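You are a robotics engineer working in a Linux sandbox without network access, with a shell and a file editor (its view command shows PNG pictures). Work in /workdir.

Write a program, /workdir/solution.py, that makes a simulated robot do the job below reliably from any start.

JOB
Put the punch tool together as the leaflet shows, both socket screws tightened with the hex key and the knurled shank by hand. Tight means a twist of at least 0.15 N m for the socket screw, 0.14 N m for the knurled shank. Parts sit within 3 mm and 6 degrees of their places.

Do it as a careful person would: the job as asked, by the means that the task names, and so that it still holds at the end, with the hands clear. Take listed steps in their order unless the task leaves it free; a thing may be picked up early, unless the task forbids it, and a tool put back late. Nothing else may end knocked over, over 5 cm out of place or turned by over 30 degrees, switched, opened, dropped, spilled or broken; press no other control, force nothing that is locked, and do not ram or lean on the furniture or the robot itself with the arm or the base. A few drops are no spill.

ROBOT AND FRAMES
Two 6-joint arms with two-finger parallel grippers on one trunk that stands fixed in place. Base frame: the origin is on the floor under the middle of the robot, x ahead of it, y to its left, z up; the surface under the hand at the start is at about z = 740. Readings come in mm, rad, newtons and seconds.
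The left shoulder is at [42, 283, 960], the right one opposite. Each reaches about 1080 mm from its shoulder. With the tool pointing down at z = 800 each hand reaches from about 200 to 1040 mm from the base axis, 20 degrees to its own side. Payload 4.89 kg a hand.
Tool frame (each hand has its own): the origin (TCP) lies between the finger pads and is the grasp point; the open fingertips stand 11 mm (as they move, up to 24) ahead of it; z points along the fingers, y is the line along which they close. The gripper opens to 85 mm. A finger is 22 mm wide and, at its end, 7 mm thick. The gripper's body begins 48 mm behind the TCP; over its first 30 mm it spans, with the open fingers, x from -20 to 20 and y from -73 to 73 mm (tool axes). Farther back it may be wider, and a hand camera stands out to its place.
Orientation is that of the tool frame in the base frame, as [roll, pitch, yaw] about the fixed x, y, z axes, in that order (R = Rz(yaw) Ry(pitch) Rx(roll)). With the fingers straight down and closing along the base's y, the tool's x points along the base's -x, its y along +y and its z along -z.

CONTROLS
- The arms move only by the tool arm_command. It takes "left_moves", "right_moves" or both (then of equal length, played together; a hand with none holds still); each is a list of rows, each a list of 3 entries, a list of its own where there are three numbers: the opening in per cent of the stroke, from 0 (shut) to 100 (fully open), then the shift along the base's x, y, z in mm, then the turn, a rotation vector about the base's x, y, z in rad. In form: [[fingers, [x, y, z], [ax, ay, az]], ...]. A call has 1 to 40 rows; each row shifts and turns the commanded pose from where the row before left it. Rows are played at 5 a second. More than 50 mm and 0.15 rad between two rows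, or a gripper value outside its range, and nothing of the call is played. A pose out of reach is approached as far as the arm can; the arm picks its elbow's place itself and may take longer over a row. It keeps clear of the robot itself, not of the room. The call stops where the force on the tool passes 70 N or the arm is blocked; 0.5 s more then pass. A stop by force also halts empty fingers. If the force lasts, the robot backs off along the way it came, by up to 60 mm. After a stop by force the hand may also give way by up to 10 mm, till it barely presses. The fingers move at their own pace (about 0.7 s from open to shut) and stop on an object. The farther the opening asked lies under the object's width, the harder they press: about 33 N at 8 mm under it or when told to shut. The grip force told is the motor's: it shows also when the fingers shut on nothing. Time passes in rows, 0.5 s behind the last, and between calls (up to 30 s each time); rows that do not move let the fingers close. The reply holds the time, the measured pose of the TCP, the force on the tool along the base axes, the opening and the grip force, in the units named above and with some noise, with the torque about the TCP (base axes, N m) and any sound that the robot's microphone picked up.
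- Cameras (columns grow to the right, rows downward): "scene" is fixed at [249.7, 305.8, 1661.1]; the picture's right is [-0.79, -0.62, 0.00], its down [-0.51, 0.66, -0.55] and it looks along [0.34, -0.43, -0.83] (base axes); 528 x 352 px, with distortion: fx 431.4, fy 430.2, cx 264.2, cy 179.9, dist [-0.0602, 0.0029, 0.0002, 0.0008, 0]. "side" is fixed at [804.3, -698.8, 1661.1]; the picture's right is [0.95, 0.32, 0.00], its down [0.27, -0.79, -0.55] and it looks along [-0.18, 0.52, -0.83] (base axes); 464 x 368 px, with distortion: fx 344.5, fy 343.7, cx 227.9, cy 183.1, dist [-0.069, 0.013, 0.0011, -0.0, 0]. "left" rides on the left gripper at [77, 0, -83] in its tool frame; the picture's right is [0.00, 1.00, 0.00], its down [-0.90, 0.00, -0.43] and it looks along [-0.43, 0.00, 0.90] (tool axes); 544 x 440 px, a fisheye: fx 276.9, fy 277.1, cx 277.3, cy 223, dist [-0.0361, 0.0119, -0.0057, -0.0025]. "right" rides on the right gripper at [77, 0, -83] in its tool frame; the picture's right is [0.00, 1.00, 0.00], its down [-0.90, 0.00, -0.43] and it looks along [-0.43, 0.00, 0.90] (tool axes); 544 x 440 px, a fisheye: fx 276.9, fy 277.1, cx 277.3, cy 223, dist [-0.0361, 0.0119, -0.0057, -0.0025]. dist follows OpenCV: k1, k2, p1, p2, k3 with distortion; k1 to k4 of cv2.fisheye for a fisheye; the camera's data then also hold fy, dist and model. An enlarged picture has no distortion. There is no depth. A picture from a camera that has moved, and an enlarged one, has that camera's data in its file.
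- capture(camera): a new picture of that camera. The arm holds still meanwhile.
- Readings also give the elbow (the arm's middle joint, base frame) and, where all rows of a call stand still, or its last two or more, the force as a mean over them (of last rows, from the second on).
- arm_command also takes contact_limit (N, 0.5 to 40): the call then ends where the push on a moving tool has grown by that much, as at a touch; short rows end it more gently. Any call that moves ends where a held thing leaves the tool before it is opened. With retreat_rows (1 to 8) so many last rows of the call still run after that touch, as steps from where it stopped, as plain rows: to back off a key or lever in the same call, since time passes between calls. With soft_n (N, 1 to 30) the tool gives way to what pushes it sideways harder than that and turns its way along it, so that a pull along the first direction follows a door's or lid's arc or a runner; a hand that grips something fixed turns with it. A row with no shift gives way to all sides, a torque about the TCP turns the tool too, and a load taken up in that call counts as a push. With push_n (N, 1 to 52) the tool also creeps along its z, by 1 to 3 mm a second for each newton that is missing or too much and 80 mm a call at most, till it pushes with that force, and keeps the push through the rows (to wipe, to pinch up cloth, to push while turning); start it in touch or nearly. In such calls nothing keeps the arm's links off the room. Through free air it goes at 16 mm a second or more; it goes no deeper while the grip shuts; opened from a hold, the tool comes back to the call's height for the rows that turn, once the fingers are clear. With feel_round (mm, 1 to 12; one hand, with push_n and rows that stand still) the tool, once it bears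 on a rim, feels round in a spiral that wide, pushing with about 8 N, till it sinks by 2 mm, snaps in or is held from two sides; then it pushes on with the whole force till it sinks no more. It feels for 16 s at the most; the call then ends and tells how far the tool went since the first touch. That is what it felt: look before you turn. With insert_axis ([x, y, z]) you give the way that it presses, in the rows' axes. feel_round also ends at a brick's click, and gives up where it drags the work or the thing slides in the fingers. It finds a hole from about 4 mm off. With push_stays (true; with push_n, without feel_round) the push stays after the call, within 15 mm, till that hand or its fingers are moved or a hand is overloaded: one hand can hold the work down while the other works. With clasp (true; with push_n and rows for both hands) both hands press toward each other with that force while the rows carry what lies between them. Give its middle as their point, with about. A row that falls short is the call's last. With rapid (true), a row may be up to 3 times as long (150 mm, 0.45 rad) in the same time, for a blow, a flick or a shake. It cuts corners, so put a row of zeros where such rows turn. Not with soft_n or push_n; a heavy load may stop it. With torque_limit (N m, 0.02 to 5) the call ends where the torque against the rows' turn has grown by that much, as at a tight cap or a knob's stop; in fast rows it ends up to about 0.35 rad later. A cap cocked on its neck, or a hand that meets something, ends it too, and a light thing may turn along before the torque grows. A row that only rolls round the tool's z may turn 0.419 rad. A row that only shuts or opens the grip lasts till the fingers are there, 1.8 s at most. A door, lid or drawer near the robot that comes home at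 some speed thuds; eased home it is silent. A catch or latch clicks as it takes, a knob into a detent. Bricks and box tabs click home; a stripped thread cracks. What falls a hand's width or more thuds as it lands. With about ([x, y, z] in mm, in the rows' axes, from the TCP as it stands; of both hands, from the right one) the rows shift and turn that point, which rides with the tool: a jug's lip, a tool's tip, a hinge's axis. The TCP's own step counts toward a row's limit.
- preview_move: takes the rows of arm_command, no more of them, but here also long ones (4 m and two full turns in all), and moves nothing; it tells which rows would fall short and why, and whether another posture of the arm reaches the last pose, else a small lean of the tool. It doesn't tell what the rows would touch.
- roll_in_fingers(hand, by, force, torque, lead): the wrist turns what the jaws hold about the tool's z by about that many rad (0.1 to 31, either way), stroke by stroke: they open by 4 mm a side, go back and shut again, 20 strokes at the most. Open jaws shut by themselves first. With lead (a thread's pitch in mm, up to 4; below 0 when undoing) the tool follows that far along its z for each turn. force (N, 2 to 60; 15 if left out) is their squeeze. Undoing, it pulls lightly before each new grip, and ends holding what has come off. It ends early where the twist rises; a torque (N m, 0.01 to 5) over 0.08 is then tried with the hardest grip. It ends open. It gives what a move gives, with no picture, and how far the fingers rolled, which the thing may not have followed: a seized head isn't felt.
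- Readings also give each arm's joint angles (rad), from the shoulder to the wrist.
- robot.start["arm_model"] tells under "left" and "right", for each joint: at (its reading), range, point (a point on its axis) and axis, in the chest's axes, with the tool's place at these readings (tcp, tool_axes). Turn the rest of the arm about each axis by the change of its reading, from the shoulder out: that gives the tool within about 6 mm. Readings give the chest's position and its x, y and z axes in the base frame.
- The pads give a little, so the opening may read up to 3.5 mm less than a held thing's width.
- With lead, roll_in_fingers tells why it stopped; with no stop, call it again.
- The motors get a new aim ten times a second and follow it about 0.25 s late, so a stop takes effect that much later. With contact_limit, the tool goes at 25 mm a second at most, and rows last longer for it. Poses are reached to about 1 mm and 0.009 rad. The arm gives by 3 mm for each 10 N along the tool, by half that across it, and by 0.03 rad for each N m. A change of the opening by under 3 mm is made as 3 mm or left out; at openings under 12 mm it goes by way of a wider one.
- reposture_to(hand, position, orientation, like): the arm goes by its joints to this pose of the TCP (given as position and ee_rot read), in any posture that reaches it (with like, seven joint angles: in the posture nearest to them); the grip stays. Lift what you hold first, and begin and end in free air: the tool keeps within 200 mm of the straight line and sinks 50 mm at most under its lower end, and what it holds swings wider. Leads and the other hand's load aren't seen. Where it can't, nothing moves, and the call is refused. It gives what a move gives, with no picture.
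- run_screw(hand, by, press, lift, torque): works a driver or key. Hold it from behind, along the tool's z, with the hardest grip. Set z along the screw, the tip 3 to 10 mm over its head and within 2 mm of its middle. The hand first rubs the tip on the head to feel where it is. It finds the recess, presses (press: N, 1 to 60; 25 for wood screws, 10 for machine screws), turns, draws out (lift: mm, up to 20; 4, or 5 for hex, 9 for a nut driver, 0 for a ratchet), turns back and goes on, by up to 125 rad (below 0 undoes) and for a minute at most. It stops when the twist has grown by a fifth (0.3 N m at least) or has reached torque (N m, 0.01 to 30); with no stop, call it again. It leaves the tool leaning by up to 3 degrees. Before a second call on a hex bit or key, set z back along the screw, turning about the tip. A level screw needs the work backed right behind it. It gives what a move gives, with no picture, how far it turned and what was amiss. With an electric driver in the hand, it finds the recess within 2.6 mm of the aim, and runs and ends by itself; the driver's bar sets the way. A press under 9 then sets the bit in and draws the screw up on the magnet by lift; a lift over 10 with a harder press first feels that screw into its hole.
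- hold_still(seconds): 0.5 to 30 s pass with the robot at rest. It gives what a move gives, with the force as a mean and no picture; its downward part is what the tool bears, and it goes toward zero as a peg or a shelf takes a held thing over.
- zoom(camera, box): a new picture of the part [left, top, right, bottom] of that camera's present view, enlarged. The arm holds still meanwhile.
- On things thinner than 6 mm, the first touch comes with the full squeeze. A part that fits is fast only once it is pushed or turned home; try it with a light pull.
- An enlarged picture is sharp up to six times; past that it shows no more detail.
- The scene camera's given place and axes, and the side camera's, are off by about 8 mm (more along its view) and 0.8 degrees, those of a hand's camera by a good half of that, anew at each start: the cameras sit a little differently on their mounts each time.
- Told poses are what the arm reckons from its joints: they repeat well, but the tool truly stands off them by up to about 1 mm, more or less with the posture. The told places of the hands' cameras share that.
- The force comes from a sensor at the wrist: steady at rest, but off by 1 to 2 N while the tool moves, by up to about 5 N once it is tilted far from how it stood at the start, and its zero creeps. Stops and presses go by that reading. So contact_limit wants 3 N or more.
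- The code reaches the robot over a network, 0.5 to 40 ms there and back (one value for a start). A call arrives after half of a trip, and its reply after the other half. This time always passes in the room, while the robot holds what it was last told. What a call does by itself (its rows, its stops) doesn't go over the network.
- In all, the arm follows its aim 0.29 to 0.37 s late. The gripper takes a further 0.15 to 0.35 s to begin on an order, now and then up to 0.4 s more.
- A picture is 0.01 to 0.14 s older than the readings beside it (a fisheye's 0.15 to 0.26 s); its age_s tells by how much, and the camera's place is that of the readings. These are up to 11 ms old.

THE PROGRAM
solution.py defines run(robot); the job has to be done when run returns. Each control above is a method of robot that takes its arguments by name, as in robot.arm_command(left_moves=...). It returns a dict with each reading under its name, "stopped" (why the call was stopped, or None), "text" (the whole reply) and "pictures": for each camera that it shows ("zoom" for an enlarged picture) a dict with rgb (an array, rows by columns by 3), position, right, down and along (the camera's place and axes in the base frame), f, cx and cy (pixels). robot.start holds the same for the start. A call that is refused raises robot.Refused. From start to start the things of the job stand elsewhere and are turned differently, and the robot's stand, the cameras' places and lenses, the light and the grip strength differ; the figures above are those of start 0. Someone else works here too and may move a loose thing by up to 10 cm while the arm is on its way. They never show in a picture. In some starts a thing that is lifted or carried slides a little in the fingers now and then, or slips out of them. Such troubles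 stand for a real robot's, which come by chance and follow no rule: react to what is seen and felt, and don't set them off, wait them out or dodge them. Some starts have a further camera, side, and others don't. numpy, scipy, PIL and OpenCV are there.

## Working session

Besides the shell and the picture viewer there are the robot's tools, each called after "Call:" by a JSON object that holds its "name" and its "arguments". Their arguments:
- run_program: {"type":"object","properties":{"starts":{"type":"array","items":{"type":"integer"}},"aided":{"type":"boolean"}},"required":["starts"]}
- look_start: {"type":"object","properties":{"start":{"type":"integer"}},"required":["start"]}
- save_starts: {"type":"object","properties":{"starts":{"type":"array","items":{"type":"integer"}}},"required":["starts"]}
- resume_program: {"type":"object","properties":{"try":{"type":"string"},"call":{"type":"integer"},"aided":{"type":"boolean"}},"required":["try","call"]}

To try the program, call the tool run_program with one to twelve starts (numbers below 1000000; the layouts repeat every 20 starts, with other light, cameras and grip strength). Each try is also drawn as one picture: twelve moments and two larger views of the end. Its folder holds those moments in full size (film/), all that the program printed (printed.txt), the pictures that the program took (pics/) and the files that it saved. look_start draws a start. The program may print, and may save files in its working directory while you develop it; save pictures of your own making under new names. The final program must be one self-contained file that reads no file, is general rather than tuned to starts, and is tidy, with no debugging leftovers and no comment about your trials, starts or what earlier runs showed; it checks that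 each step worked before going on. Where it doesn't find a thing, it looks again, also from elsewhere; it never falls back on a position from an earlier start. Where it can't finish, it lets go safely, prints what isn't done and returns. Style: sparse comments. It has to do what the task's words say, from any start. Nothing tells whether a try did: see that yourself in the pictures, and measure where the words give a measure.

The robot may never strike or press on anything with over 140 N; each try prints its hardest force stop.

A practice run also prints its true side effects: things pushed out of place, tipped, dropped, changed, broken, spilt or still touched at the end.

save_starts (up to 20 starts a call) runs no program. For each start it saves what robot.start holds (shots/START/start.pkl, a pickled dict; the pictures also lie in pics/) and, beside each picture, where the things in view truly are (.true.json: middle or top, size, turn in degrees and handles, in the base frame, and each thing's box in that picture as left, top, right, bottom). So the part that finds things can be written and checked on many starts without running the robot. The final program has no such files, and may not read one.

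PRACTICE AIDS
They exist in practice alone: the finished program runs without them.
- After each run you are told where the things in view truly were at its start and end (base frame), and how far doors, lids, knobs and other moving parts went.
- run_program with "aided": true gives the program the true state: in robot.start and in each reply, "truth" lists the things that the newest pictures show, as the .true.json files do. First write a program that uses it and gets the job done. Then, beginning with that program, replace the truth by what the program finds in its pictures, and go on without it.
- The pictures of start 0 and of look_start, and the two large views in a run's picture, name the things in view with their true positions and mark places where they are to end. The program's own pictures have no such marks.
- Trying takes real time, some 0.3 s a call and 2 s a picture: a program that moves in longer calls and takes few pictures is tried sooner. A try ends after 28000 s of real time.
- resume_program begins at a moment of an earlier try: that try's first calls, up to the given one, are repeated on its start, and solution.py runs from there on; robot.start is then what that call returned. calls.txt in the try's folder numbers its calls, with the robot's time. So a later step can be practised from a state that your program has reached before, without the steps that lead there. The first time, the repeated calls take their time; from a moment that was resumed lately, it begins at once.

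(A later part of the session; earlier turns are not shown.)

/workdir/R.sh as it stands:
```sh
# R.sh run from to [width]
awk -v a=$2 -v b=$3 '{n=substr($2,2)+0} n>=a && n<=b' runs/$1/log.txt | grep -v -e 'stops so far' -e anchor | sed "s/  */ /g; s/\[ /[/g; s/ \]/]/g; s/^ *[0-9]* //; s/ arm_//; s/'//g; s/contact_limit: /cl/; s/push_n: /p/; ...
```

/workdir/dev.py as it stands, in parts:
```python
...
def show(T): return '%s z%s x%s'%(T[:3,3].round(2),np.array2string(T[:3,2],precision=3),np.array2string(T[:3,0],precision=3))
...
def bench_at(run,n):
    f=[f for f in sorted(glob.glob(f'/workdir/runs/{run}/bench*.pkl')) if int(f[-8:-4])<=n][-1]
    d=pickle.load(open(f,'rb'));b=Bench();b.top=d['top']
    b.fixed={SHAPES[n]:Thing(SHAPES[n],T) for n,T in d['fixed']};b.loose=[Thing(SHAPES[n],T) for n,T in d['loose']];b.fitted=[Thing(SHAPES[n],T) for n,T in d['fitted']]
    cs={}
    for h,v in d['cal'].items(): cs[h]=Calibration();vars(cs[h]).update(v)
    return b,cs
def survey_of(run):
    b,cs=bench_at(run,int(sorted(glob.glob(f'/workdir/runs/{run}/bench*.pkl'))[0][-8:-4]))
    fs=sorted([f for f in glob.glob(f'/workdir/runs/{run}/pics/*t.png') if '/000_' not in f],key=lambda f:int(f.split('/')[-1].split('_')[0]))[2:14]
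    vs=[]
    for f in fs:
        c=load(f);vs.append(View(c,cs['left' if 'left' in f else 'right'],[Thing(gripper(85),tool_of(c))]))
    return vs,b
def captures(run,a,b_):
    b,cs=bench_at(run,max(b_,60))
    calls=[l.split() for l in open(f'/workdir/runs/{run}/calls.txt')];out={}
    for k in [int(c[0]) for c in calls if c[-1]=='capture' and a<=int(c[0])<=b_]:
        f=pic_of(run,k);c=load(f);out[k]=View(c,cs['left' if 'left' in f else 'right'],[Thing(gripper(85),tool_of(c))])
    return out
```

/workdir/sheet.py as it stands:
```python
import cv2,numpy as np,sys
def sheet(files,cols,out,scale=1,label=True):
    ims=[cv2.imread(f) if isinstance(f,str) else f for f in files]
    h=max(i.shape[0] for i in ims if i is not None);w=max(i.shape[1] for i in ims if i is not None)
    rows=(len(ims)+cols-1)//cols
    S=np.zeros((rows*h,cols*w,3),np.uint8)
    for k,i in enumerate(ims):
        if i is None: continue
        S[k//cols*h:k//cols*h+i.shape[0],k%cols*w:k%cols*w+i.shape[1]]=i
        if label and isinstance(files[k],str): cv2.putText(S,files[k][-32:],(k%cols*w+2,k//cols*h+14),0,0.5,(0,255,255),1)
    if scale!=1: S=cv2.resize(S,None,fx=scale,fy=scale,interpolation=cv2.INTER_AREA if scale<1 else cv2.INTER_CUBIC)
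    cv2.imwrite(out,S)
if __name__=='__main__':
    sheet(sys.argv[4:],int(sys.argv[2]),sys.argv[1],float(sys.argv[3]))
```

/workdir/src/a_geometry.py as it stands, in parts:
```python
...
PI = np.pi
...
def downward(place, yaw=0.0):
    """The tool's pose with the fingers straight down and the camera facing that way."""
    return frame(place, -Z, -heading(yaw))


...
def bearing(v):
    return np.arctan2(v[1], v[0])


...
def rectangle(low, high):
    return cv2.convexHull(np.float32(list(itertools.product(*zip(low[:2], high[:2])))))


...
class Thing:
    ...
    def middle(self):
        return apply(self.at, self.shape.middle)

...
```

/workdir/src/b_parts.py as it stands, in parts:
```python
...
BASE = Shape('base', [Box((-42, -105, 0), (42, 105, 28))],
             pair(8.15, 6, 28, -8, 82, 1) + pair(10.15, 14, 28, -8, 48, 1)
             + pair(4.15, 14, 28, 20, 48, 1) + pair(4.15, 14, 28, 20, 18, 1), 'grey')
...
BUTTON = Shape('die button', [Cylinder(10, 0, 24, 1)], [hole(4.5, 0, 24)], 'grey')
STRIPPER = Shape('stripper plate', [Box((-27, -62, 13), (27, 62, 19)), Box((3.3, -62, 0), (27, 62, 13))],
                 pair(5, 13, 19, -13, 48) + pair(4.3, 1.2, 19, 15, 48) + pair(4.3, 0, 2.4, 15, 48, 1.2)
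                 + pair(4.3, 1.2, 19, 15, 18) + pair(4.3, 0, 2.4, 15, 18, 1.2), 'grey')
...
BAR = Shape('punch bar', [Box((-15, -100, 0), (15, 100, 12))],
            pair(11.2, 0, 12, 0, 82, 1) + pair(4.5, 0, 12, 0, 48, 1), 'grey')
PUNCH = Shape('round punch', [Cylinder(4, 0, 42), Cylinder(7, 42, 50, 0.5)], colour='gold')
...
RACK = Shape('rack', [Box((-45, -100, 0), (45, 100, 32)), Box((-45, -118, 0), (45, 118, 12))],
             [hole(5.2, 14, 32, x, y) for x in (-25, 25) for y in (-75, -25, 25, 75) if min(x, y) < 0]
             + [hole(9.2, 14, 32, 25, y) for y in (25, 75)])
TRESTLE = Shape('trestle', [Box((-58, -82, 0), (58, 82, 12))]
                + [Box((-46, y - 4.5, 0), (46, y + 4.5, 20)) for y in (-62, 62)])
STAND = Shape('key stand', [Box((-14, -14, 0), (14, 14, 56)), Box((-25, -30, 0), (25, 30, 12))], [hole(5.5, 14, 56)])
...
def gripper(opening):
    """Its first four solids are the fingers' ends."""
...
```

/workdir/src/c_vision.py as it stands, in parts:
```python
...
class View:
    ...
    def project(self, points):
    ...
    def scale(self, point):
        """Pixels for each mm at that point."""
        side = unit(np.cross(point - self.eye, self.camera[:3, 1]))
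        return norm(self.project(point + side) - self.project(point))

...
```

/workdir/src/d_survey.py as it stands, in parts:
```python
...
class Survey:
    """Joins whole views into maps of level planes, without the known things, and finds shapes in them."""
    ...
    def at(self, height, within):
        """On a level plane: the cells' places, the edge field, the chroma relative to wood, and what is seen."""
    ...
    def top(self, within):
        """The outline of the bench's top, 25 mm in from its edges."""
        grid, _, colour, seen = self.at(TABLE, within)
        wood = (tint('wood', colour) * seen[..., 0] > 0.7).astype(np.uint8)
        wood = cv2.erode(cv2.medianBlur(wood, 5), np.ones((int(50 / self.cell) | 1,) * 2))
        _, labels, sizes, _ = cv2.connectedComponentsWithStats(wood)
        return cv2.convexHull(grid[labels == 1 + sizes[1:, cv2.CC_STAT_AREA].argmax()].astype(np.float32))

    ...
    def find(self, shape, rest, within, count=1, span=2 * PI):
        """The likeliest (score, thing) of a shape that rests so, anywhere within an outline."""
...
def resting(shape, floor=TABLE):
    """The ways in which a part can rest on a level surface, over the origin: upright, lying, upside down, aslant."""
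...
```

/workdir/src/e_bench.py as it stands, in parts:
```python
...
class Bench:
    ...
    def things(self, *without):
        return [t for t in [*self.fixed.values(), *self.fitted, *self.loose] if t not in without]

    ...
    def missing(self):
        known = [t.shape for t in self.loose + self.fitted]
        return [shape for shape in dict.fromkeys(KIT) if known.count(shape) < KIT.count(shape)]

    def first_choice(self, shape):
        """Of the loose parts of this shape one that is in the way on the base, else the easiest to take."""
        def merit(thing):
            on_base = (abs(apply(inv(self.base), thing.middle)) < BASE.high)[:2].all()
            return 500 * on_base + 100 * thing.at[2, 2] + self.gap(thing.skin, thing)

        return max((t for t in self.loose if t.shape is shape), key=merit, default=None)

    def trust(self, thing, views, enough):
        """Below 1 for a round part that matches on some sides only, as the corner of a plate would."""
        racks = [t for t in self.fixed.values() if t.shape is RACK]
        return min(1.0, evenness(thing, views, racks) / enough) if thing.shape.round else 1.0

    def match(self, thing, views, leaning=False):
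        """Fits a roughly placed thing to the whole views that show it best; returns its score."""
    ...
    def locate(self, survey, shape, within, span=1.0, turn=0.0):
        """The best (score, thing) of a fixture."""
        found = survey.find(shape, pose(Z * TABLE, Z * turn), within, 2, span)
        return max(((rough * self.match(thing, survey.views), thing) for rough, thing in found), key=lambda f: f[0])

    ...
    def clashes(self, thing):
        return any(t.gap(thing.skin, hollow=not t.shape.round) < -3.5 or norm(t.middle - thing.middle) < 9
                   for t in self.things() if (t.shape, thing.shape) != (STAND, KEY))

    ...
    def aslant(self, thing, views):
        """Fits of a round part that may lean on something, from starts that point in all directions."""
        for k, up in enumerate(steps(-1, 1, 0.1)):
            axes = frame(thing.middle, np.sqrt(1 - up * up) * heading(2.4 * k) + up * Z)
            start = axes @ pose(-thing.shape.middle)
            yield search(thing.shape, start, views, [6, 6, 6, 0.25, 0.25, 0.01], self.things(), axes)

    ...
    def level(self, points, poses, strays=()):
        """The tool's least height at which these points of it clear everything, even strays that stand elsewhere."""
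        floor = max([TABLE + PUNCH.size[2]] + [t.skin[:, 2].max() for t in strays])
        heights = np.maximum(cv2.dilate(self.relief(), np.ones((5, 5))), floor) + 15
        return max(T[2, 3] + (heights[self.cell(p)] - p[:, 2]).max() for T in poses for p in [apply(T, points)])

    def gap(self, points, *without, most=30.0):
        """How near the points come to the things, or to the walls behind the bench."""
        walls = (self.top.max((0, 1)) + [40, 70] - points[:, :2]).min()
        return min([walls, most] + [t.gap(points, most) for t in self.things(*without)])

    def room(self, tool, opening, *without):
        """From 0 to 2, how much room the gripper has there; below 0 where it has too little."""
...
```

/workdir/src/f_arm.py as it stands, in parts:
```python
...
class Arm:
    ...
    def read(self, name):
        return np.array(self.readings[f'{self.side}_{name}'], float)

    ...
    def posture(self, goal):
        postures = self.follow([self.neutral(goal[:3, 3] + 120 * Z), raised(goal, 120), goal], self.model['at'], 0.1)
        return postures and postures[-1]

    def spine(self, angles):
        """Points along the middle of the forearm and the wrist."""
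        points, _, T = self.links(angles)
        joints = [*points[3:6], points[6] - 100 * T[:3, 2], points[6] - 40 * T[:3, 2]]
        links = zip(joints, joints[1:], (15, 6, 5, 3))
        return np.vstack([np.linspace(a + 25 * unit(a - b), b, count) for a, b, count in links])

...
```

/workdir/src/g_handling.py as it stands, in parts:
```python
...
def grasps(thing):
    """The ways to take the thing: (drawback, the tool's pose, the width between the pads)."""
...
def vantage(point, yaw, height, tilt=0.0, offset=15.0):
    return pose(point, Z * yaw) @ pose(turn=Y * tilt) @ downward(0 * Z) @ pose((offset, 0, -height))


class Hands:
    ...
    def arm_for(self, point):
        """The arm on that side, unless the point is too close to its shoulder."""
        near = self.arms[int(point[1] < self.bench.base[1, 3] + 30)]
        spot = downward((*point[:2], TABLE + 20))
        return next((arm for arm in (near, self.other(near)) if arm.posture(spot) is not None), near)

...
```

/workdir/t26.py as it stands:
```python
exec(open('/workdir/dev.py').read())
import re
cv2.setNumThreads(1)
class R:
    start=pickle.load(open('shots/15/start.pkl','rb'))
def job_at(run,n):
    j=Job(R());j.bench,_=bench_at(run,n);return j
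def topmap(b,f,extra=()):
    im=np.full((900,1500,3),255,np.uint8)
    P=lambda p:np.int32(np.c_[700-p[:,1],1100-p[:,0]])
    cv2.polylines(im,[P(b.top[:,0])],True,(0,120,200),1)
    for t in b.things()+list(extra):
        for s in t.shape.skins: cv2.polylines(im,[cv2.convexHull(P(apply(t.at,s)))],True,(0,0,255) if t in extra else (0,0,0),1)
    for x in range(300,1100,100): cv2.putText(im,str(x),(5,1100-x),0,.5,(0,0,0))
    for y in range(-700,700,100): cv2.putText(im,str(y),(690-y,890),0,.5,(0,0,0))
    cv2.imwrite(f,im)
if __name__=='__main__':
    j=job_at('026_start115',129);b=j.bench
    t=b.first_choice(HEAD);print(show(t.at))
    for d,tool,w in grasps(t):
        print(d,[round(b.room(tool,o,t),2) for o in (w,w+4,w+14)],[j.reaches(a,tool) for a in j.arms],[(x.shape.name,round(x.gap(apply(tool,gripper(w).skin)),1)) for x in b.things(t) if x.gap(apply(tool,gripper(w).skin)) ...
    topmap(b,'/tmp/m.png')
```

View /tmp/s.png

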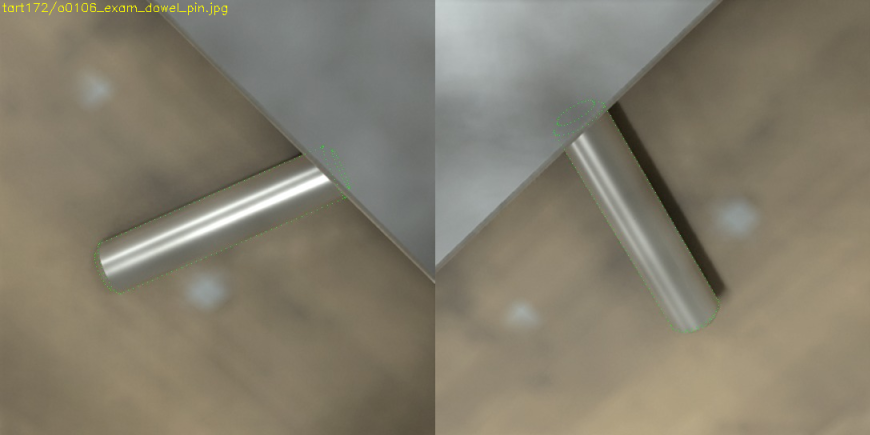

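```bash
cd /workdir && cat src/d_survey.py; sed -n 61,84p dev.py; python3 - <<'E'
exec(open('/workdir/dev.py').read())
ims=[]
for run,a,b,p,r in (('031_start162',1090,1100,(668,-310,746),130),('031_start164',754,764,(615,101,760),60),('031_start168',178,188,(552,45,774),60),('031_start170',842,852,(569,-20,783),60)):
    vs=captures(run,a,b);row=[]
    for k,v in list(vs.items())[:4]:
        c=v.project(np.array(p,float));h=r*v.scale(np.array(p,float))
        M=np.float32([[140/h,0,140-140/h*c[0]],[0,140/h,140-140/h*c[1]]])
        row.append(cv2.warpAffine((255*(v.rgb[:,:,::-1]/255.)**.7).astype(np.uint8),M,(280,280)))
    while len(row)<4: row.append(row[0]*0)
    ims.append(np.hstack(row))
cv2.imwrite('/tmp/s.png',np.vstack(ims))
E
```

```text
def wood_in(views):
    """The chroma of the bench, which fills most of these whole views."""
    values = np.vstack([chroma(blur(v.rgb, 1))[v.uncovered() > 0][::7] for v in views])
    warmth = values.sum(1)
    return np.median(values[warmth > np.percentile(warmth, 80) - 0.2], 0)


class Survey:
    """Joins whole views into maps of level planes, without the known things, and finds shapes in them."""

    def __init__(self, views, cell, known=(), on_metal=False):
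        self.views, self.cell, self.on_metal, self.maps = views, cell, on_metal, {}
        self.free = [v.uncovered(known) for v in views]

    def flatten(self, view, free, grid, height):
        """The cells that the view covers, its weighted layers there, and last the weight."""
        eye = view.eye
        low, high = ((eye[:2] + side * 1.3 * (eye[2] - height) - grid[0, 0]) / self.cell for side in (-1, 1))
        part = tuple(slice(int(np.clip(a, 0, n - 9)), int(np.clip(b, 9, n))) for a, b, n in zip(low, high, grid.shape))
        spots = grid[part]
        pixels = view.project(np.dstack([spots, np.full(spots.shape[:2], height)]))
        slant = norm(spots - eye[:2], axis=2) / (eye[2] - height)
        weight = np.float32(np.maximum(2 * blur(sample(free, pixels), 2) - 1, 0) / (0.3 + slant ** 2) ** 2)
        rgb = sample(blur(view.rgb, self.cell / 3.5), pixels)
        weight[rgb[..., 1] > 235] *= 0.1
        layers = np.dstack([edge_field(rgb, 0.5), chroma(rgb) - view.calibration.wood, np.ones_like(weight)])
        return part, layers * weight[..., None]

    def at(self, height, within):
        """On a level plane: the cells' places, the edge field, the chroma relative to wood, and what is seen."""
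        key = 2 * round(height / 2), within.tobytes()
        if key not in self.maps:
            low, high = within.min((0, 1)) - 60, within.max((0, 1)) + 60
            grid = np.moveaxis(np.mgrid[low[0]:high[0]:self.cell, low[1]:high[1]:self.cell], 0, -1)
            total = np.zeros(grid.shape[:2] + (5,), np.float32)
            for view, free in zip(self.views, self.free):
                part, layers = self.flatten(view, free, grid, key[0])
                total[part] += layers
            self.maps = {key: [grid, *np.split(total / (total[..., 4:] + 0.01), [2, 4], -1)]}
        return self.maps[key]

    def top(self, within):
        """The outline of the bench's top, 25 mm in from its edges."""
        grid, _, colour, seen = self.at(TABLE, within)
        wood = (tint('wood', colour) * seen[..., 0] > 0.7).astype(np.uint8)
        wood = cv2.erode(cv2.medianBlur(wood, 5), np.ones((int(50 / self.cell) | 1,) * 2))
        _, labels, sizes, _ = cv2.connectedComponentsWithStats(wood)
        return cv2.convexHull(grid[labels == 1 + sizes[1:, cv2.CC_STAT_AREA].argmax()].astype(np.float32))

    def template(self, shape, rest, half):
        """The shape from straight above: its edges, its body against its surround, and their height."""
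        back = inv(rest)
        points, tangents, weights = shape.outline(apply(back, Z * 1e5))
        points, tangents = apply(rest, points), unit((tangents @ rest[:3, :3].T)[:, :2])
        spots = (np.moveaxis(np.indices((2 * half + 1,) * 2), 0, -1) - half) * self.cell
        top = points[:, 2].max()
        body = np.min([shape.distance(apply(back, np.dstack([spots, np.full(spots.shape[:2], z)])), not shape.round)
                       for z in top - np.arange(0.5, 20, 2)], 0) < 0
        ring = (cv2.dilate(body.astype(np.uint8), np.ones((int(13 / self.cell) | 1,) * 2)) > 0) & ~body
        lying = shape.round and abs(rest[2, 2]) < 0.7
        weights = weights * (lying | (points[:, 2] > top - 14))
        height = apply(rest, shape.middle)[2] if lying else weights @ points[:, 2] / weights.sum()
        contrast = np.float32(body / body.sum() - 0.7 * ring / ring.sum())
        return points[:, :2], tangents, weights / weights.sum(), contrast, height

    def find(self, shape, rest, within, count=1, span=2 * PI):
        """The likeliest (score, thing) of a shape that rests so, anywhere within an outline."""
        rest = pose(-apply(rest, shape.middle) * (X + Y)) @ rest
        reach = norm(apply(rest, shape.skin)[:, :2], axis=1).max()
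        half = int(reach / self.cell) + 6
        points, tangents, weights, body, height = self.template(shape, rest, half)
        grid, field, colour, _ = self.at(height, within)
        layers = np.dstack([blur(field, 0.8), tint(shape.colour, colour) if shape.colour else 0 * field[..., 0]])
        if self.on_metal and shape.colour not in VIVID:
            layers[..., 2] = 1
        layers = cv2.copyMakeBorder(layers, *[half] * 4, cv2.BORDER_CONSTANT)
        best, best_yaw = np.zeros((2, *grid.shape[:2]))
        standing = shape.round and abs(rest[2, 2]) > 0.99
        for yaw in [0] if standing else steps(-span / 2, span / 2, 2.5 * self.cell / reach):
            R = pose(turn=Z * yaw)[:2, :2]
            kernel = np.zeros(body.shape + (3,), np.float32)
            i, j = np.round(points @ R.T / self.cell + half).astype(int).T
            np.add.at(kernel[..., :2], (i, j), doubled(tangents @ R.T) * [1, -1] * weights[:, None])
            kernel[..., 2] = cv2.warpAffine(body, cv2.getRotationMatrix2D((half, half), np.degrees(yaw), 1), body.shape)
            score = cv2.matchTemplate(layers, kernel, cv2.TM_CCORR)
            best_yaw[score > best] = yaw
            best = np.maximum(best, score)
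        best *= cv2.fillConvexPoly(0 * best, ((within - grid[0, 0]) / self.cell)[..., ::-1].astype(np.int32), 1)
        found = []
        for _ in range(count):
            cell = np.unravel_index(best.argmax(), best.shape)
            found.append((best[cell], Thing(shape, pose((*grid[cell], 0), Z * best_yaw[cell]) @ rest)))
            cv2.circle(best, (int(cell[1]), int(cell[0])), int(max(0.7 * reach, 12) / self.cell), -1, -1)
        return found


def grounded(shape, turn, floor):
    at = pose(turn=turn) @ pose(-shape.middle)
    return raised(at, floor - apply(at, shape.skin)[:, 2].min())


def resting(shape, floor=TABLE):
    """The ways in which a part can rest on a level surface, over the origin: upright, lying, upside down, aslant."""
    if shape.round:
        first, last = shape.solids[0], shape.solids[-1]
        span = last.low if last.radius > first.radius else last.high - first.high * (first is not last)
        turns = Y * (PI / 2 - np.arctan2(last.radius - first.radius, span)), Y * PI
    else:
        turns = TUMBLES[shape]
    return [grounded(shape, turn, floor) for turn in (0 * Z, *turns)]
def bench_of(s):
    f,l,top=pickle.load(open(s if isinstance(s,str) else f'/tmp/bench{s}.pkl','rb'));b=Bench();b.top=top
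    b.fixed={SHAPES[n]:Thing(SHAPES[n],T) for n,T in f};b.loose=[Thing(SHAPES[n],T) for n,T in l];return b
def pic_of(run,n):
    """file of the picture taken by call n"""
    calls=[l.split() for l in open(f'/workdir/runs/{run}/calls.txt')]
    k=[int(c[0]) for c in calls if c[-1] in ('zoom','capture')].index(n)
    fs=sorted([f for f in glob.glob(f'/workdir/runs/{run}/pics/*.png') if '/000_' not in f],key=lambda f:int(f.split('/')[-1].split('_')[0]))
    return fs[k]
def bench_at(run,n):
    f=[f for f in sorted(glob.glob(f'/workdir/runs/{run}/bench*.pkl')) if int(f[-8:-4])<=n][-1]
    d=pickle.load(open(f,'rb'));b=Bench();b.top=d['top']
    b.fixed={SHAPES[n]:Thing(SHAPES[n],T) for n,T in d['fixed']};b.loose=[Thing(SHAPES[n],T) for n,T in d['loose']];b.fitted=[Thing(SHAPES[n],T) for n,T in d['fitted']]
    cs={}
    for h,v in d['cal'].items(): cs[h]=Calibration();vars(cs[h]).update(v)
    return b,cs
def survey_of(run):
    b,cs=bench_at(run,int(sorted(glob.glob(f'/workdir/runs/{run}/bench*.pkl'))[0][-8:-4]))
    fs=sorted([f for f in glob.glob(f'/workdir/runs/{run}/pics/*t.png') if '/000_' not in f],key=lambda f:int(f.split('/')[-1].split('_')[0]))[2:14]
    vs=[]
    for f in fs:
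        c=load(f);vs.append(View(c,cs['left' if 'left' in f else 'right'],[Thing(gripper(85),tool_of(c))]))
    return vs,b
def captures(run,a,b_):
```

View /tmp/s.png

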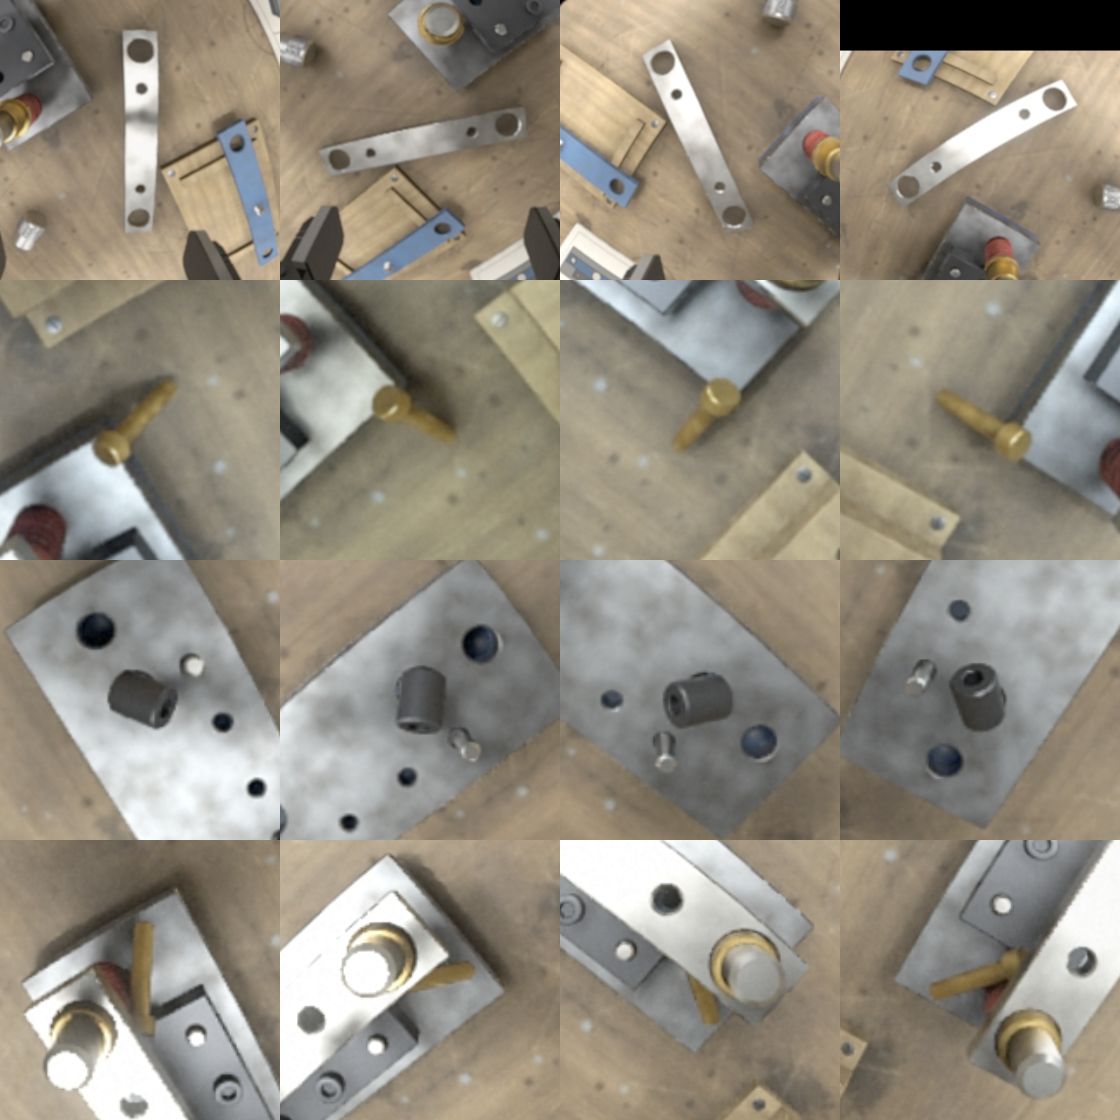

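```bash
cd /workdir; grep 'spotted' runs/031_start162/log.txt | tail -14 | cut -c1-200 | head -4; cat > t42.py <<'E'
exec(open('/workdir/dev.py').read())
cv2.setNumThreads(1)
run='031_start162';vs=list(captures(run,1090,1100).values());b,_=bench_at(run,1100)
print(len(vs),[s.name for s in b.missing()])
S=Survey(vs,3);w=rectangle(np.array([642,-270])-170,np.array([642,-270])+170)
for rest in resting(BAR):
    for r,t in S.find(BAR,rest,w,2,PI if rest[2,2]>.9 else 2*PI):
        print('%.2f'%r,show(t.at));m=b.match(t,vs);print('   %.2f'%m,show(t.at),b.clashes(t),b.gap(t.middle[None]))
E
python3 t42.py; sed -n 1,60p src/c_vision.py
```

```text
2549 #1123 spotted missing ['punch bar']
2626 #1155 spotted missing ['punch bar']
2704 #1187 spotted <knurled shank [ 539.2 -329.6  752.3] z[-0.892 -0.445  0.083]> missing ['punch bar']
2786 #1219 spotted <knurled shank [ 539.1 -329.4  752.2] z[-0.899 -0.42   0.12 ]> missing ['punch bar']
4 ['punch bar']
1.28 [ 670. -311.  740.] z[0. 0. 1.] x[ 0.884 -0.467  0.   ]
   0.62 [ 668.55 -310.42  739.73] z[-0.  0.  1.] x[ 0.886 -0.463  0.   ] True 30.0
0.62 [ 640. -158.  740.] z[0. 0. 1.] x[ 0.999 -0.037  0.   ]
   0.27 [ 636.58 -155.28  740.01] z[0. 0. 1.] x[ 1.   -0.02 -0.  ] True -6.012932233806737
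0.98 [ 568.   -145.78  755.  ] z[ 0.999 -0.037  0.   ] x[ 0. -0. -1.]
   0.35 [ 563.2  -143.77  752.24] z[ 0.984  0.001 -0.18 ] x[-0.18  -0.006 -0.984] True -2.7313518938213974
0.75 [ 640.   -155.22  755.  ] z[0.999 0.037 0.   ] x[ 0.  0. -1.]
   0.35 [ 638.34 -155.1   752.37] z[1.    0.002 0.024] x[ 0.024  0.002 -1.   ] True -6.0068417157666545


# ---------------------------------------------------------------- pictures

VIVID = ('gold', 'red')
MOUNT_SPREAD = [4, 4, 7, 0.012, 0.012, 0.012]


def sample(image, pixels):
    flat = pixels.reshape(-1, pixels.shape[-2], 2).astype(np.float32)
    values = cv2.remap(image, flat, None, cv2.INTER_LINEAR)
    return values.reshape(pixels.shape[:-1] + image.shape[2:])


def blur(image, sigma):
    return cv2.GaussianBlur(image, (0, 0), sigma)


def doubled(normals):
    """Directions at twice their angle, so that light-to-dark equals dark-to-light."""
    a, b = normals[..., 0], normals[..., 1]
    return np.stack([a * a - b * b, 2 * a * b], -1)


def chroma(image):
    """Red over green and green over blue, as logarithms: shadows hardly change them."""
    return -np.diff(np.log(image.astype(np.float32) + 5), axis=-1)


def edge_field(rgb, sigma):
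    """At each pixel the edge's direction (doubled) times a strength that saturates at 1."""
    image = blur(rgb.astype(np.float32), sigma)
    level = 8 * (blur(image, 8) + 15)
    mix = np.float32([[1 / 3, 1 / 3, 1 / 3], [0.9, 0, -0.9], [0.4, -0.8, 0.4]])
    gx, gy = (cv2.transform(cv2.Sobel(image, -1, *d) / level, mix) for d in ((1, 0), (0, 1)))
    xx, yy, xy = (gx * gx).sum(2), (gy * gy).sum(2), (gx * gy).sum(2)
    size = np.sqrt(xx + yy)
    return np.dstack([xx - yy, 2 * xy]) / (size * (size + 0.025) + 4e-4)[..., None]


def tint(colour, off_wood):
    """From 0 to 1, how well a chroma, taken relative to the bench's wood, suits a colour."""
    a, b = off_wood[..., 0], off_wood[..., 1]
    rules = {'grey': lambda: np.minimum(-(a + b) / 0.28 - 0.15, 3.5 + (a + b) / 0.25),
             'blue': lambda: -(a + b) / 0.4 - 1.4,
             'red': lambda: (a - np.maximum(b, 0)) / 0.3 - 0.2,
             'gold': lambda: b / 0.3 - 0.25,
             'wood': lambda: 1.5 - abs(a + b) / 0.15}
    return np.clip(rules[colour](), 0, 1)


class Calibration:
    """What is measured about one hand: its camera's offset, its own, and how wood looks to it."""

    def __init__(self):
        self.mount, self.bias, self.wood = np.zeros(6), np.zeros(3), None


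class View:
    """A picture from a hand camera; the screens are what stood in front of it."""
```

```bash
cd /workdir && cat >> t42.py <<'E'
print('----')
t=S.find(BAR,resting(BAR)[0],w,1,PI)[0][1];b.match(t,vs)
print([(u.shape.name,show(u.at),round(u.gap(t.skin),1)) for u in b.things() if u.gap(t.skin)<5])
T=b.fixed[TRESTLE].at
v0,_=survey_of(run)
for views in (v0,vs,list(captures(run,1124,1155).values())):
    S=Survey(views,3)
    for sh in (TRESTLE,RACK,STAND):
        T=b.fixed[sh].at
        s,u=b.locate(S,sh,rectangle(T[:3,3]-40,T[:3,3]+40),.6,bearing(T[:3,0]));print(sh.name,round(s,2),(u.at-T)[:3,3].round(1),round(bearing(u.at[:3,0])-bearing(T[:3,0]),2))
E
python3 t42.py | sed -n '/----/,$p'
```

```text
----
[('trestle', '[ 716.61 -426.22  739.98] z[ 0.001 -0.     1.   ] x[ 0.999  0.045 -0.001]', np.float64(-5.7))]
trestle 0.02 [26.5  0.  -0.1] -0.05
rack 0.07 [ 0.4 -0.   0. ] 0.0
key stand 0.07 [-0.5 -0.6  0.2] -0.0
trestle 0.06 [ 0.6 -0.8 -0.4] -0.01
rack 0.0 [-40.8 -26.6   0.1] 0.12
key stand 0.0 [-100.  -104.9    0.3] 0.01
trestle 0.08 [ 2.3 -0.8 -0.4] 0.0
rack 0.12 [ 0.3 -0.5 -0.1] 0.0
key stand 0.11 [-0.8 -0.3  0.2] 0.0
```

```bash
cd /workdir; cat > t43.py <<'E'
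exec(open('/workdir/dev.py').read())
import time
cv2.setNumThreads(1)
for run,a,n,p,sh in (('031_start164',754,764,(615,101,760),PUNCH),('031_start168',178,188,(552,45,774),BUTTON)):
    vs=list(captures(run,a,n).values())[:4];b,_=bench_at(run,n);p=np.array(p,float)
    b.loose=[t for t in b.loose if t.shape is not sh]
    w=rectangle(p-170,p+170)
    for metal in (False,True):
        known=[t for t in b.things(*[b.fixed[BASE]]*metal) if t.shape.colour or not metal]
        S=Survey(vs,2,known,metal)
        for fl in (740,755,768):
            for way in (0,1):
                F=S.find(sh,resting(sh,fl)[way],w,4)
                for k,(r,t) in enumerate(F):
                    if norm((t.middle-p)[:2])<25:
                        g=b.gap(t.middle[None]);m=b.match(t,vs)
                        t0=time.time();at,s=max(b.aslant(t,vs),key=lambda f:f[1]);u=Thing(sh,at)
                        print(run[-3:],metal,fl,way,k,'r%.2f g%.1f m%.2f'%(r,g,m),t.middle.round(),t.at[:3,2].round(2),b.clashes(t),'| %.2f'%s,u.middle.round(),at[:3,2].round(2),b.clashes(u),'%.2f %.0fs'%(b.trust(u,vs,.45),time.time()-t0))
E
python3 t43.py
```

```text
Still running in the background as job /tmp/bash_jobs.1000/9b9f158b7e83 (pid 13192).
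```

```bash
cd /workdir; cat /tmp/bash_jobs.1000/9b9f158b7e83/stdout /tmp/bash_jobs.1000/9b9f158b7e83/stderr; top -bn1 | head -14
```

```text
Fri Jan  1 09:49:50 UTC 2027
top - 09:59:42 up 23:59,  0 users,  load average: 1.00, 0.89, 0.68
Tasks: 82 total, 2 running, 80 sleep, 0 d-sleep, 0 stopped, 0 zombie
%Cpu(s): 46.3 us,  4.9 sy,  0.0 ni, 48.8 id,  0.0 wa,  0.0 hi,  0.0 si,  0.0 st 
MiB Mem :   3984.7 total,   3325.0 free,    557.5 used,    388.6 buff/cache     
MiB Swap:      0.0 total,      0.0 free,      0.0 used.   3427.2 avail Mem 

  PID USER      PR  NI    VIRT    RES    SHR S  %CPU  %MEM     TIME+ COMMAND
13196 agent     20   0  574028 183860  59464 R  99.4   4.5   9:41.61 python3.13
    1 root      10 -10   67396  14328   9900 S   0.0   0.4   6:19.31 process_a+
    2 root      20   0       0      0      0 S   0.0   0.0   0:00.02 kthreadd
    3 root      20   0       0      0      0 S   0.0   0.0   0:00.00 pool_work+
    4 root       0 -20       0      0      0 I   0.0   0.0   0:00.00 kworker/R+
    5 root       0 -20       0      0      0 I   0.0   0.0   0:00.00 kworker/R+
    6 root       0 -20       0      0      0 I   0.0   0.0   0:00.00 kworker/R+
```

```bash
cd /workdir; J=/tmp/bash_jobs.1000/9b9f158b7e83; for i in $(seq 1 24); do [ -f $J/rc ] && break; sleep 5; done; cat $J/stdout $J/stderr; [ -f $J/rc ] || { kill -INT 13196; sleep 2; cat $J/stdout; tail -12 $J/stderr; }
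```

```text
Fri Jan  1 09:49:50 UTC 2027
164 False 740 0 0 r0.88 g1.3 m0.35 [600. 100. 764.] [-0.   -0.02  1.  ] True | 0.58 [615. 101. 758.] [-0.68 -0.09  0.73] False 1.00 22s
164 False 740 0 2 r0.26 g13.3 m0.19 [614. 102. 765.] [-0.03 -0.05  1.  ] False | 0.58 [615. 101. 758.] [-0.68 -0.09  0.73] False 1.00 21s
164 False 740 1 0 r0.81 g11.3 m0.36 [612. 100. 755.] [-0.84 -0.12  0.52] True | 0.58 [615. 101. 758.] [-0.68 -0.09  0.73] False 1.00 21s
164 False 740 1 1 r0.49 g29.3 m0.32 [617. 101. 752.] [ 0.83  0.12 -0.54] True | 0.58 [615. 101. 758.] [-0.68 -0.09  0.73] False 1.00 22s
164 False 740 1 2 r0.48 g21.2 m0.18 [620.  80. 751.] [-0.16  0.98 -0.13] False | 0.58 [615. 101. 758.] [-0.68 -0.09  0.73] False 1.00 22s
164 False 740 1 3 r0.39 g23.7 m0.10 [618. 123. 747.] [-0.01 -1.   -0.06] False | 0.58 [615. 101. 758.] [-0.68 -0.09  0.73] False 1.00 22s
164 False 755 0 0 r0.65 g12.1 m0.25 [601.  97. 779.] [-0.03 -0.05  1.  ] False | 0.58 [615. 101. 758.] [-0.68 -0.09  0.73] False 1.00 22s
164 False 755 0 2 r0.30 g19.4 m0.19 [615. 100. 780.] [-0.01 -0.01  1.  ] False | 0.58 [615. 101. 758.] [-0.67 -0.09  0.73] False 1.00 22s
164 False 755 0 3 r0.24 g19.4 m0.17 [612. 114. 780.] [ 0. -0.  1.] False | 0.58 [615. 101. 758.] [-0.68 -0.09  0.73] False 1.00 21s
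164 False 755 1 0 r0.78 g19.3 m0.36 [612. 101. 759.] [-0.82 -0.1   0.57] True | 0.58 [615. 101. 758.] [-0.68 -0.09  0.73] False 1.00 22s
164 False 755 1 1 r0.51 g15.2 m0.05 [610.  79. 762.] [-0.04  0.99 -0.15] False | 0.58 [615. 101. 758.] [-0.68 -0.09  0.73] False 1.00 22s
164 False 755 1 2 r0.45 g1.3 m0.25 [607. 100. 759.] [-0.94 -0.11  0.31] True | 0.58 [615. 101. 758.] [-0.68 -0.09  0.73] False 1.00 21s
164 False 768 0 0 r0.74 g25.0 m0.19 [598.  97. 793.] [ 0.03 -0.04  1.  ] False | 0.36 [603.  97. 791.] [-0.13  0.11 -0.99] False 1.00 22s
164 False 768 0 2 r0.41 g28.3 m0.15 [613.  96. 793.] [ 0.02 -0.05  1.  ] False | 0.58 [615. 101. 758.] [-0.68 -0.09  0.73] False 1.00 22s
164 False 768 0 3 r0.26 g29.9 m0.17 [613. 113. 794.] [ 0. -0.  1.] False | 0.35 [604.  97. 790.] [-0.18  0.14 -0.97] False 1.00 22s
164 False 768 1 0 r0.67 g20.1 m0.27 [618. 106. 774.] [-0.92 -0.32 -0.23] True | 0.58 [615. 101. 758.] [-0.68 -0.09  0.73] False 1.00 22s
164 False 768 1 1 r0.50 g6.5 m0.07 [602.  78. 767.] [-0.06  0.96  0.27] False | 0.55 [615. 101. 758.] [-0.65 -0.08  0.75] False 1.00 19s
164 False 768 1 3 r0.36 g22.0 m0.13 [618.  84. 776.] [-0.18  0.97 -0.18] False | 0.58 [615. 101. 758.] [-0.68 -0.09  0.73] False 1.00 15s
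164 True 740 0 0 r0.72 g3.3 m0.38 [602.  99. 762.] [-0.05 -0.    1.  ] False | 0.58 [615. 101. 758.] [-0.68 -0.09  0.73] False 1.00 14s
164 True 740 1 0 r0.71 g17.3 m0.32 [617. 101. 751.] [ 0.84  0.14 -0.52] True | 0.58 [615. 101. 758.] [-0.68 -0.09  0.73] False 1.00 15s
164 True 740 1 1 r0.49 g5.2 m0.09 [597.  77. 743.] [0.   1.   0.04] True | 0.57 [615. 101. 758.] [-0.69 -0.09  0.72] False 1.00 12s
164 True 740 1 2 r0.47 g23.2 m0.13 [624.  81. 746.] [-0.14  0.99  0.08] False | 0.58 [615. 101. 758.] [-0.68 -0.09  0.73] False 1.00 15s
164 True 740 1 3 r0.42 g-0.7 m0.23 [612. 100. 755.] [-0.85 -0.13  0.52] True | 0.58 [615. 101. 758.] [-0.68 -0.09  0.73] False 1.00 14s
164 True 755 0 2 r0.25 g21.0 m0.18 [616.  99. 780.] [-0.02 -0.02  1.  ] False | 0.58 [615. 101. 758.] [-0.67 -0.09  0.73] False 1.00 13s
164 True 755 0 3 r0.24 g19.4 m0.17 [612. 114. 780.] [ 0. -0.  1.] False | 0.58 [615. 101. 758.] [-0.68 -0.09  0.73] False 1.00 13s
164 True 755 1 0 r0.76 g19.3 m0.36 [612. 101. 759.] [-0.82 -0.1   0.57] True | 0.58 [615. 101. 758.] [-0.68 -0.09  0.73] False 1.00 13s
164 True 755 1 2 r0.49 g1.3 m0.25 [607. 100. 759.] [-0.94 -0.11  0.31] True | 0.58 [615. 101. 758.] [-0.68 -0.09  0.73] False 1.00 13s
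164 True 755 1 3 r0.48 g21.2 m0.15 [616.  80. 757.] [-0.11  0.98 -0.16] False | 0.58 [615. 101. 758.] [-0.68 -0.09  0.73] False 1.00 14s
164 True 768 0 1 r0.32 g28.3 m0.15 [613.  96. 793.] [ 0.02 -0.05  1.  ] False | 0.58 [615. 101. 758.] [-0.68 -0.09  0.73] False 1.00 13s
164 True 768 0 3 r0.28 g29.3 m0.17 [613. 112. 794.] [ 0.01 -0.01  1.  ] False | 0.34 [604. 103. 790.] [-0.16 -0.24 -0.96] False 1.00 13s
164 True 768 1 0 r0.66 g20.1 m0.27 [618. 106. 774.] [-0.92 -0.32 -0.23] True | 0.58 [615. 101. 758.] [-0.68 -0.09  0.73] False 1.00 13s
164 True 768 1 1 r0.59 g6.5 m0.07 [602.  78. 767.] [-0.06  0.96  0.27] False | 0.55 [615. 101. 758.] [-0.65 -0.08  0.75] False 1.00 14s
164 True 768 1 3 r0.36 g22.0 m0.13 [618.  84. 776.] [-0.18  0.97 -0.18] False | 0.58 [615. 101. 758.] [-0.68 -0.09  0.73] False 1.00 13s
168 True 740 1 1 r0.70 g-9.5 m0.12 [559.  45. 749.] [0.47 0.88 0.09] True | 0.64 [553.  45. 772.] [ 0.57 -0.64  0.51] False 1.00 10s
168 True 755 1 0 r0.81 g-3.5 m0.35 [550.  49. 755.] [0.65 0.75 0.11] True | 0.64 [553.  45. 772.] [-0.57  0.64 -0.51] False 1.00 11s
168 True 768 1 0 r0.81 g9.5 m0.37 [548.  46. 768.] [ 0.47  0.88 -0.03] True | 0.64 [553.  45. 772.] [-0.57  0.64 -0.51] False 1.00 12s
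```

```bash
cd /workdir; cat > t44.py <<'E'
exec(open('/workdir/t26.py').read().split("if __name__")[0])
j=job_at('031_start160',261);b=j.bench
t=b.first_choice(STRIPPER);print(show(t.at),b.top.max((0,1)))
a=j.arm_for(t.middle);print(a.side)
h=80+10+20
for tilt in (0,-.3,.3):
  for yaw in .8*np.arange(-3,4):
    T=vantage(t.middle,yaw,h,tilt);q=a.posture(T)
    print(tilt,round(yaw,1),None if q is None else (round(b.gap(a.spine(q),most=80)),round(b.level(gripper(85).skin,[T])-T[2,3])),end=' | ')
  print()
for d,tool,w in grasps(t):
    q=a.posture(tool)
    print(d,[round(b.room(tool,o,t),2) for o in (w,w+4,w+14)],None if q is None else b.gap(a.spine(q),most=80))
for y in (-600,-400,-200,0,200,400):
    print(y,[max([x for x in range(700,1100,10) if arm.posture(downward((x,y,765))) is not None],default=0) for arm in j.arms])
E
timeout 300 python3 t44.py; sh R.sh 031_start160 243 252 150
```

```text
[941.52 131.83 739.67] z[-0.  0.  1.] x[-0.964  0.267 -0.   ] [1020.  526.]
left
0 -2.4 None | 0 -1.6 None | 0 -0.8 None | 0 0.0 None | 0 0.8 None | 0 1.6 None | 0 2.4 None | 
-0.3 -2.4 None | -0.3 -1.6 None | -0.3 -0.8 None | -0.3 0.0 None | -0.3 0.8 None | -0.3 1.6 None | -0.3 2.4 None | 
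0.3 -2.4 None | 0.3 -1.6 None | 0.3 -0.8 None | 0.3 0.0 None | 0.3 0.8 None | 0.3 1.6 None | 0.3 2.4 None | 
0.0 [-1.0, -1.0, -1.0] None
1.1500000000000001 [-1.0, -1.0, -1.0] None
0.0 [np.float64(1.59), np.float64(1.59), np.float64(1.59)] None
1.1500000000000001 [np.float64(1.59), np.float64(1.59), np.float64(1.59)] None
-600 [0, 940]
-400 [0, 960]
-200 [710, 930]
0 [850, 850]
200 [930, 710]
400 [960, 0]
#243 . l 1 [834.5 167. 859.1] F [0.2 1.2 0.3] Tz 0.01 op 68.4 q0.9 
#244 . l 9 [845.8 179.9 814.7] F [-0.3 0.6 1.1] Tz 0.01 op 68.4 q1.2 
#245 . l 11 {cl5} [845.6 179.5 761.9] F [0.3 1.2 0.8] Tz 0.01 op 68.4 q1.2 
#246 search stripper plate 1 d [-0.5 0.4 0.] a 0.006 s 0.59
#247 . l 1 [844.2 180.3 761.9] F [0.2 0.6 0.6] Tz 0.01 op 68.4 q1.2 
#248 . l 1 [844.2 180.2 762.] F [-0.1 0.9 0.7] Tz 0.00 op 54.0 q1.2 
#249 . l 5 [844.9 180.5 787.1] F [0.1 0.2 -5.5] Tz 0.00 op 54.0 q1.2 
#249 pick left <stripper plate [845.6 180.1 739.4] z[-0.001 0.001 1.]> [845.6 180.1 762.2] z[0.001 -0.001 -1.] 54 14 = True
#250 . l 10 [826.4 154.7 901.8] F [-0.2 0.8 1.1] Tz 0.00 op 3.2 q1.1 st 6 : the held thing left the tool; the commanded pose is now the measured one
#250 TEXT heard: thud
#250 !insert the stripper plate slipped out of the fingers
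#250 >recover the stripper plate slipped out of the fingers
#251 . l 1 [826.1 154.8 901.6] F [-0.1 0.5 1.1] Tz -0.01 op 64.4 q1.1 
#252 . l 15 [826.5 154.6 941.6] F [0. 0.6 0.1] Tz -0.02 op 64.4 q1.1 
#252 recover = None
#252 fell_into right <stripper plate [613.5 -150. 768.] z[0. 0. 1.]> 24 = False
#252 >look_again 0
```

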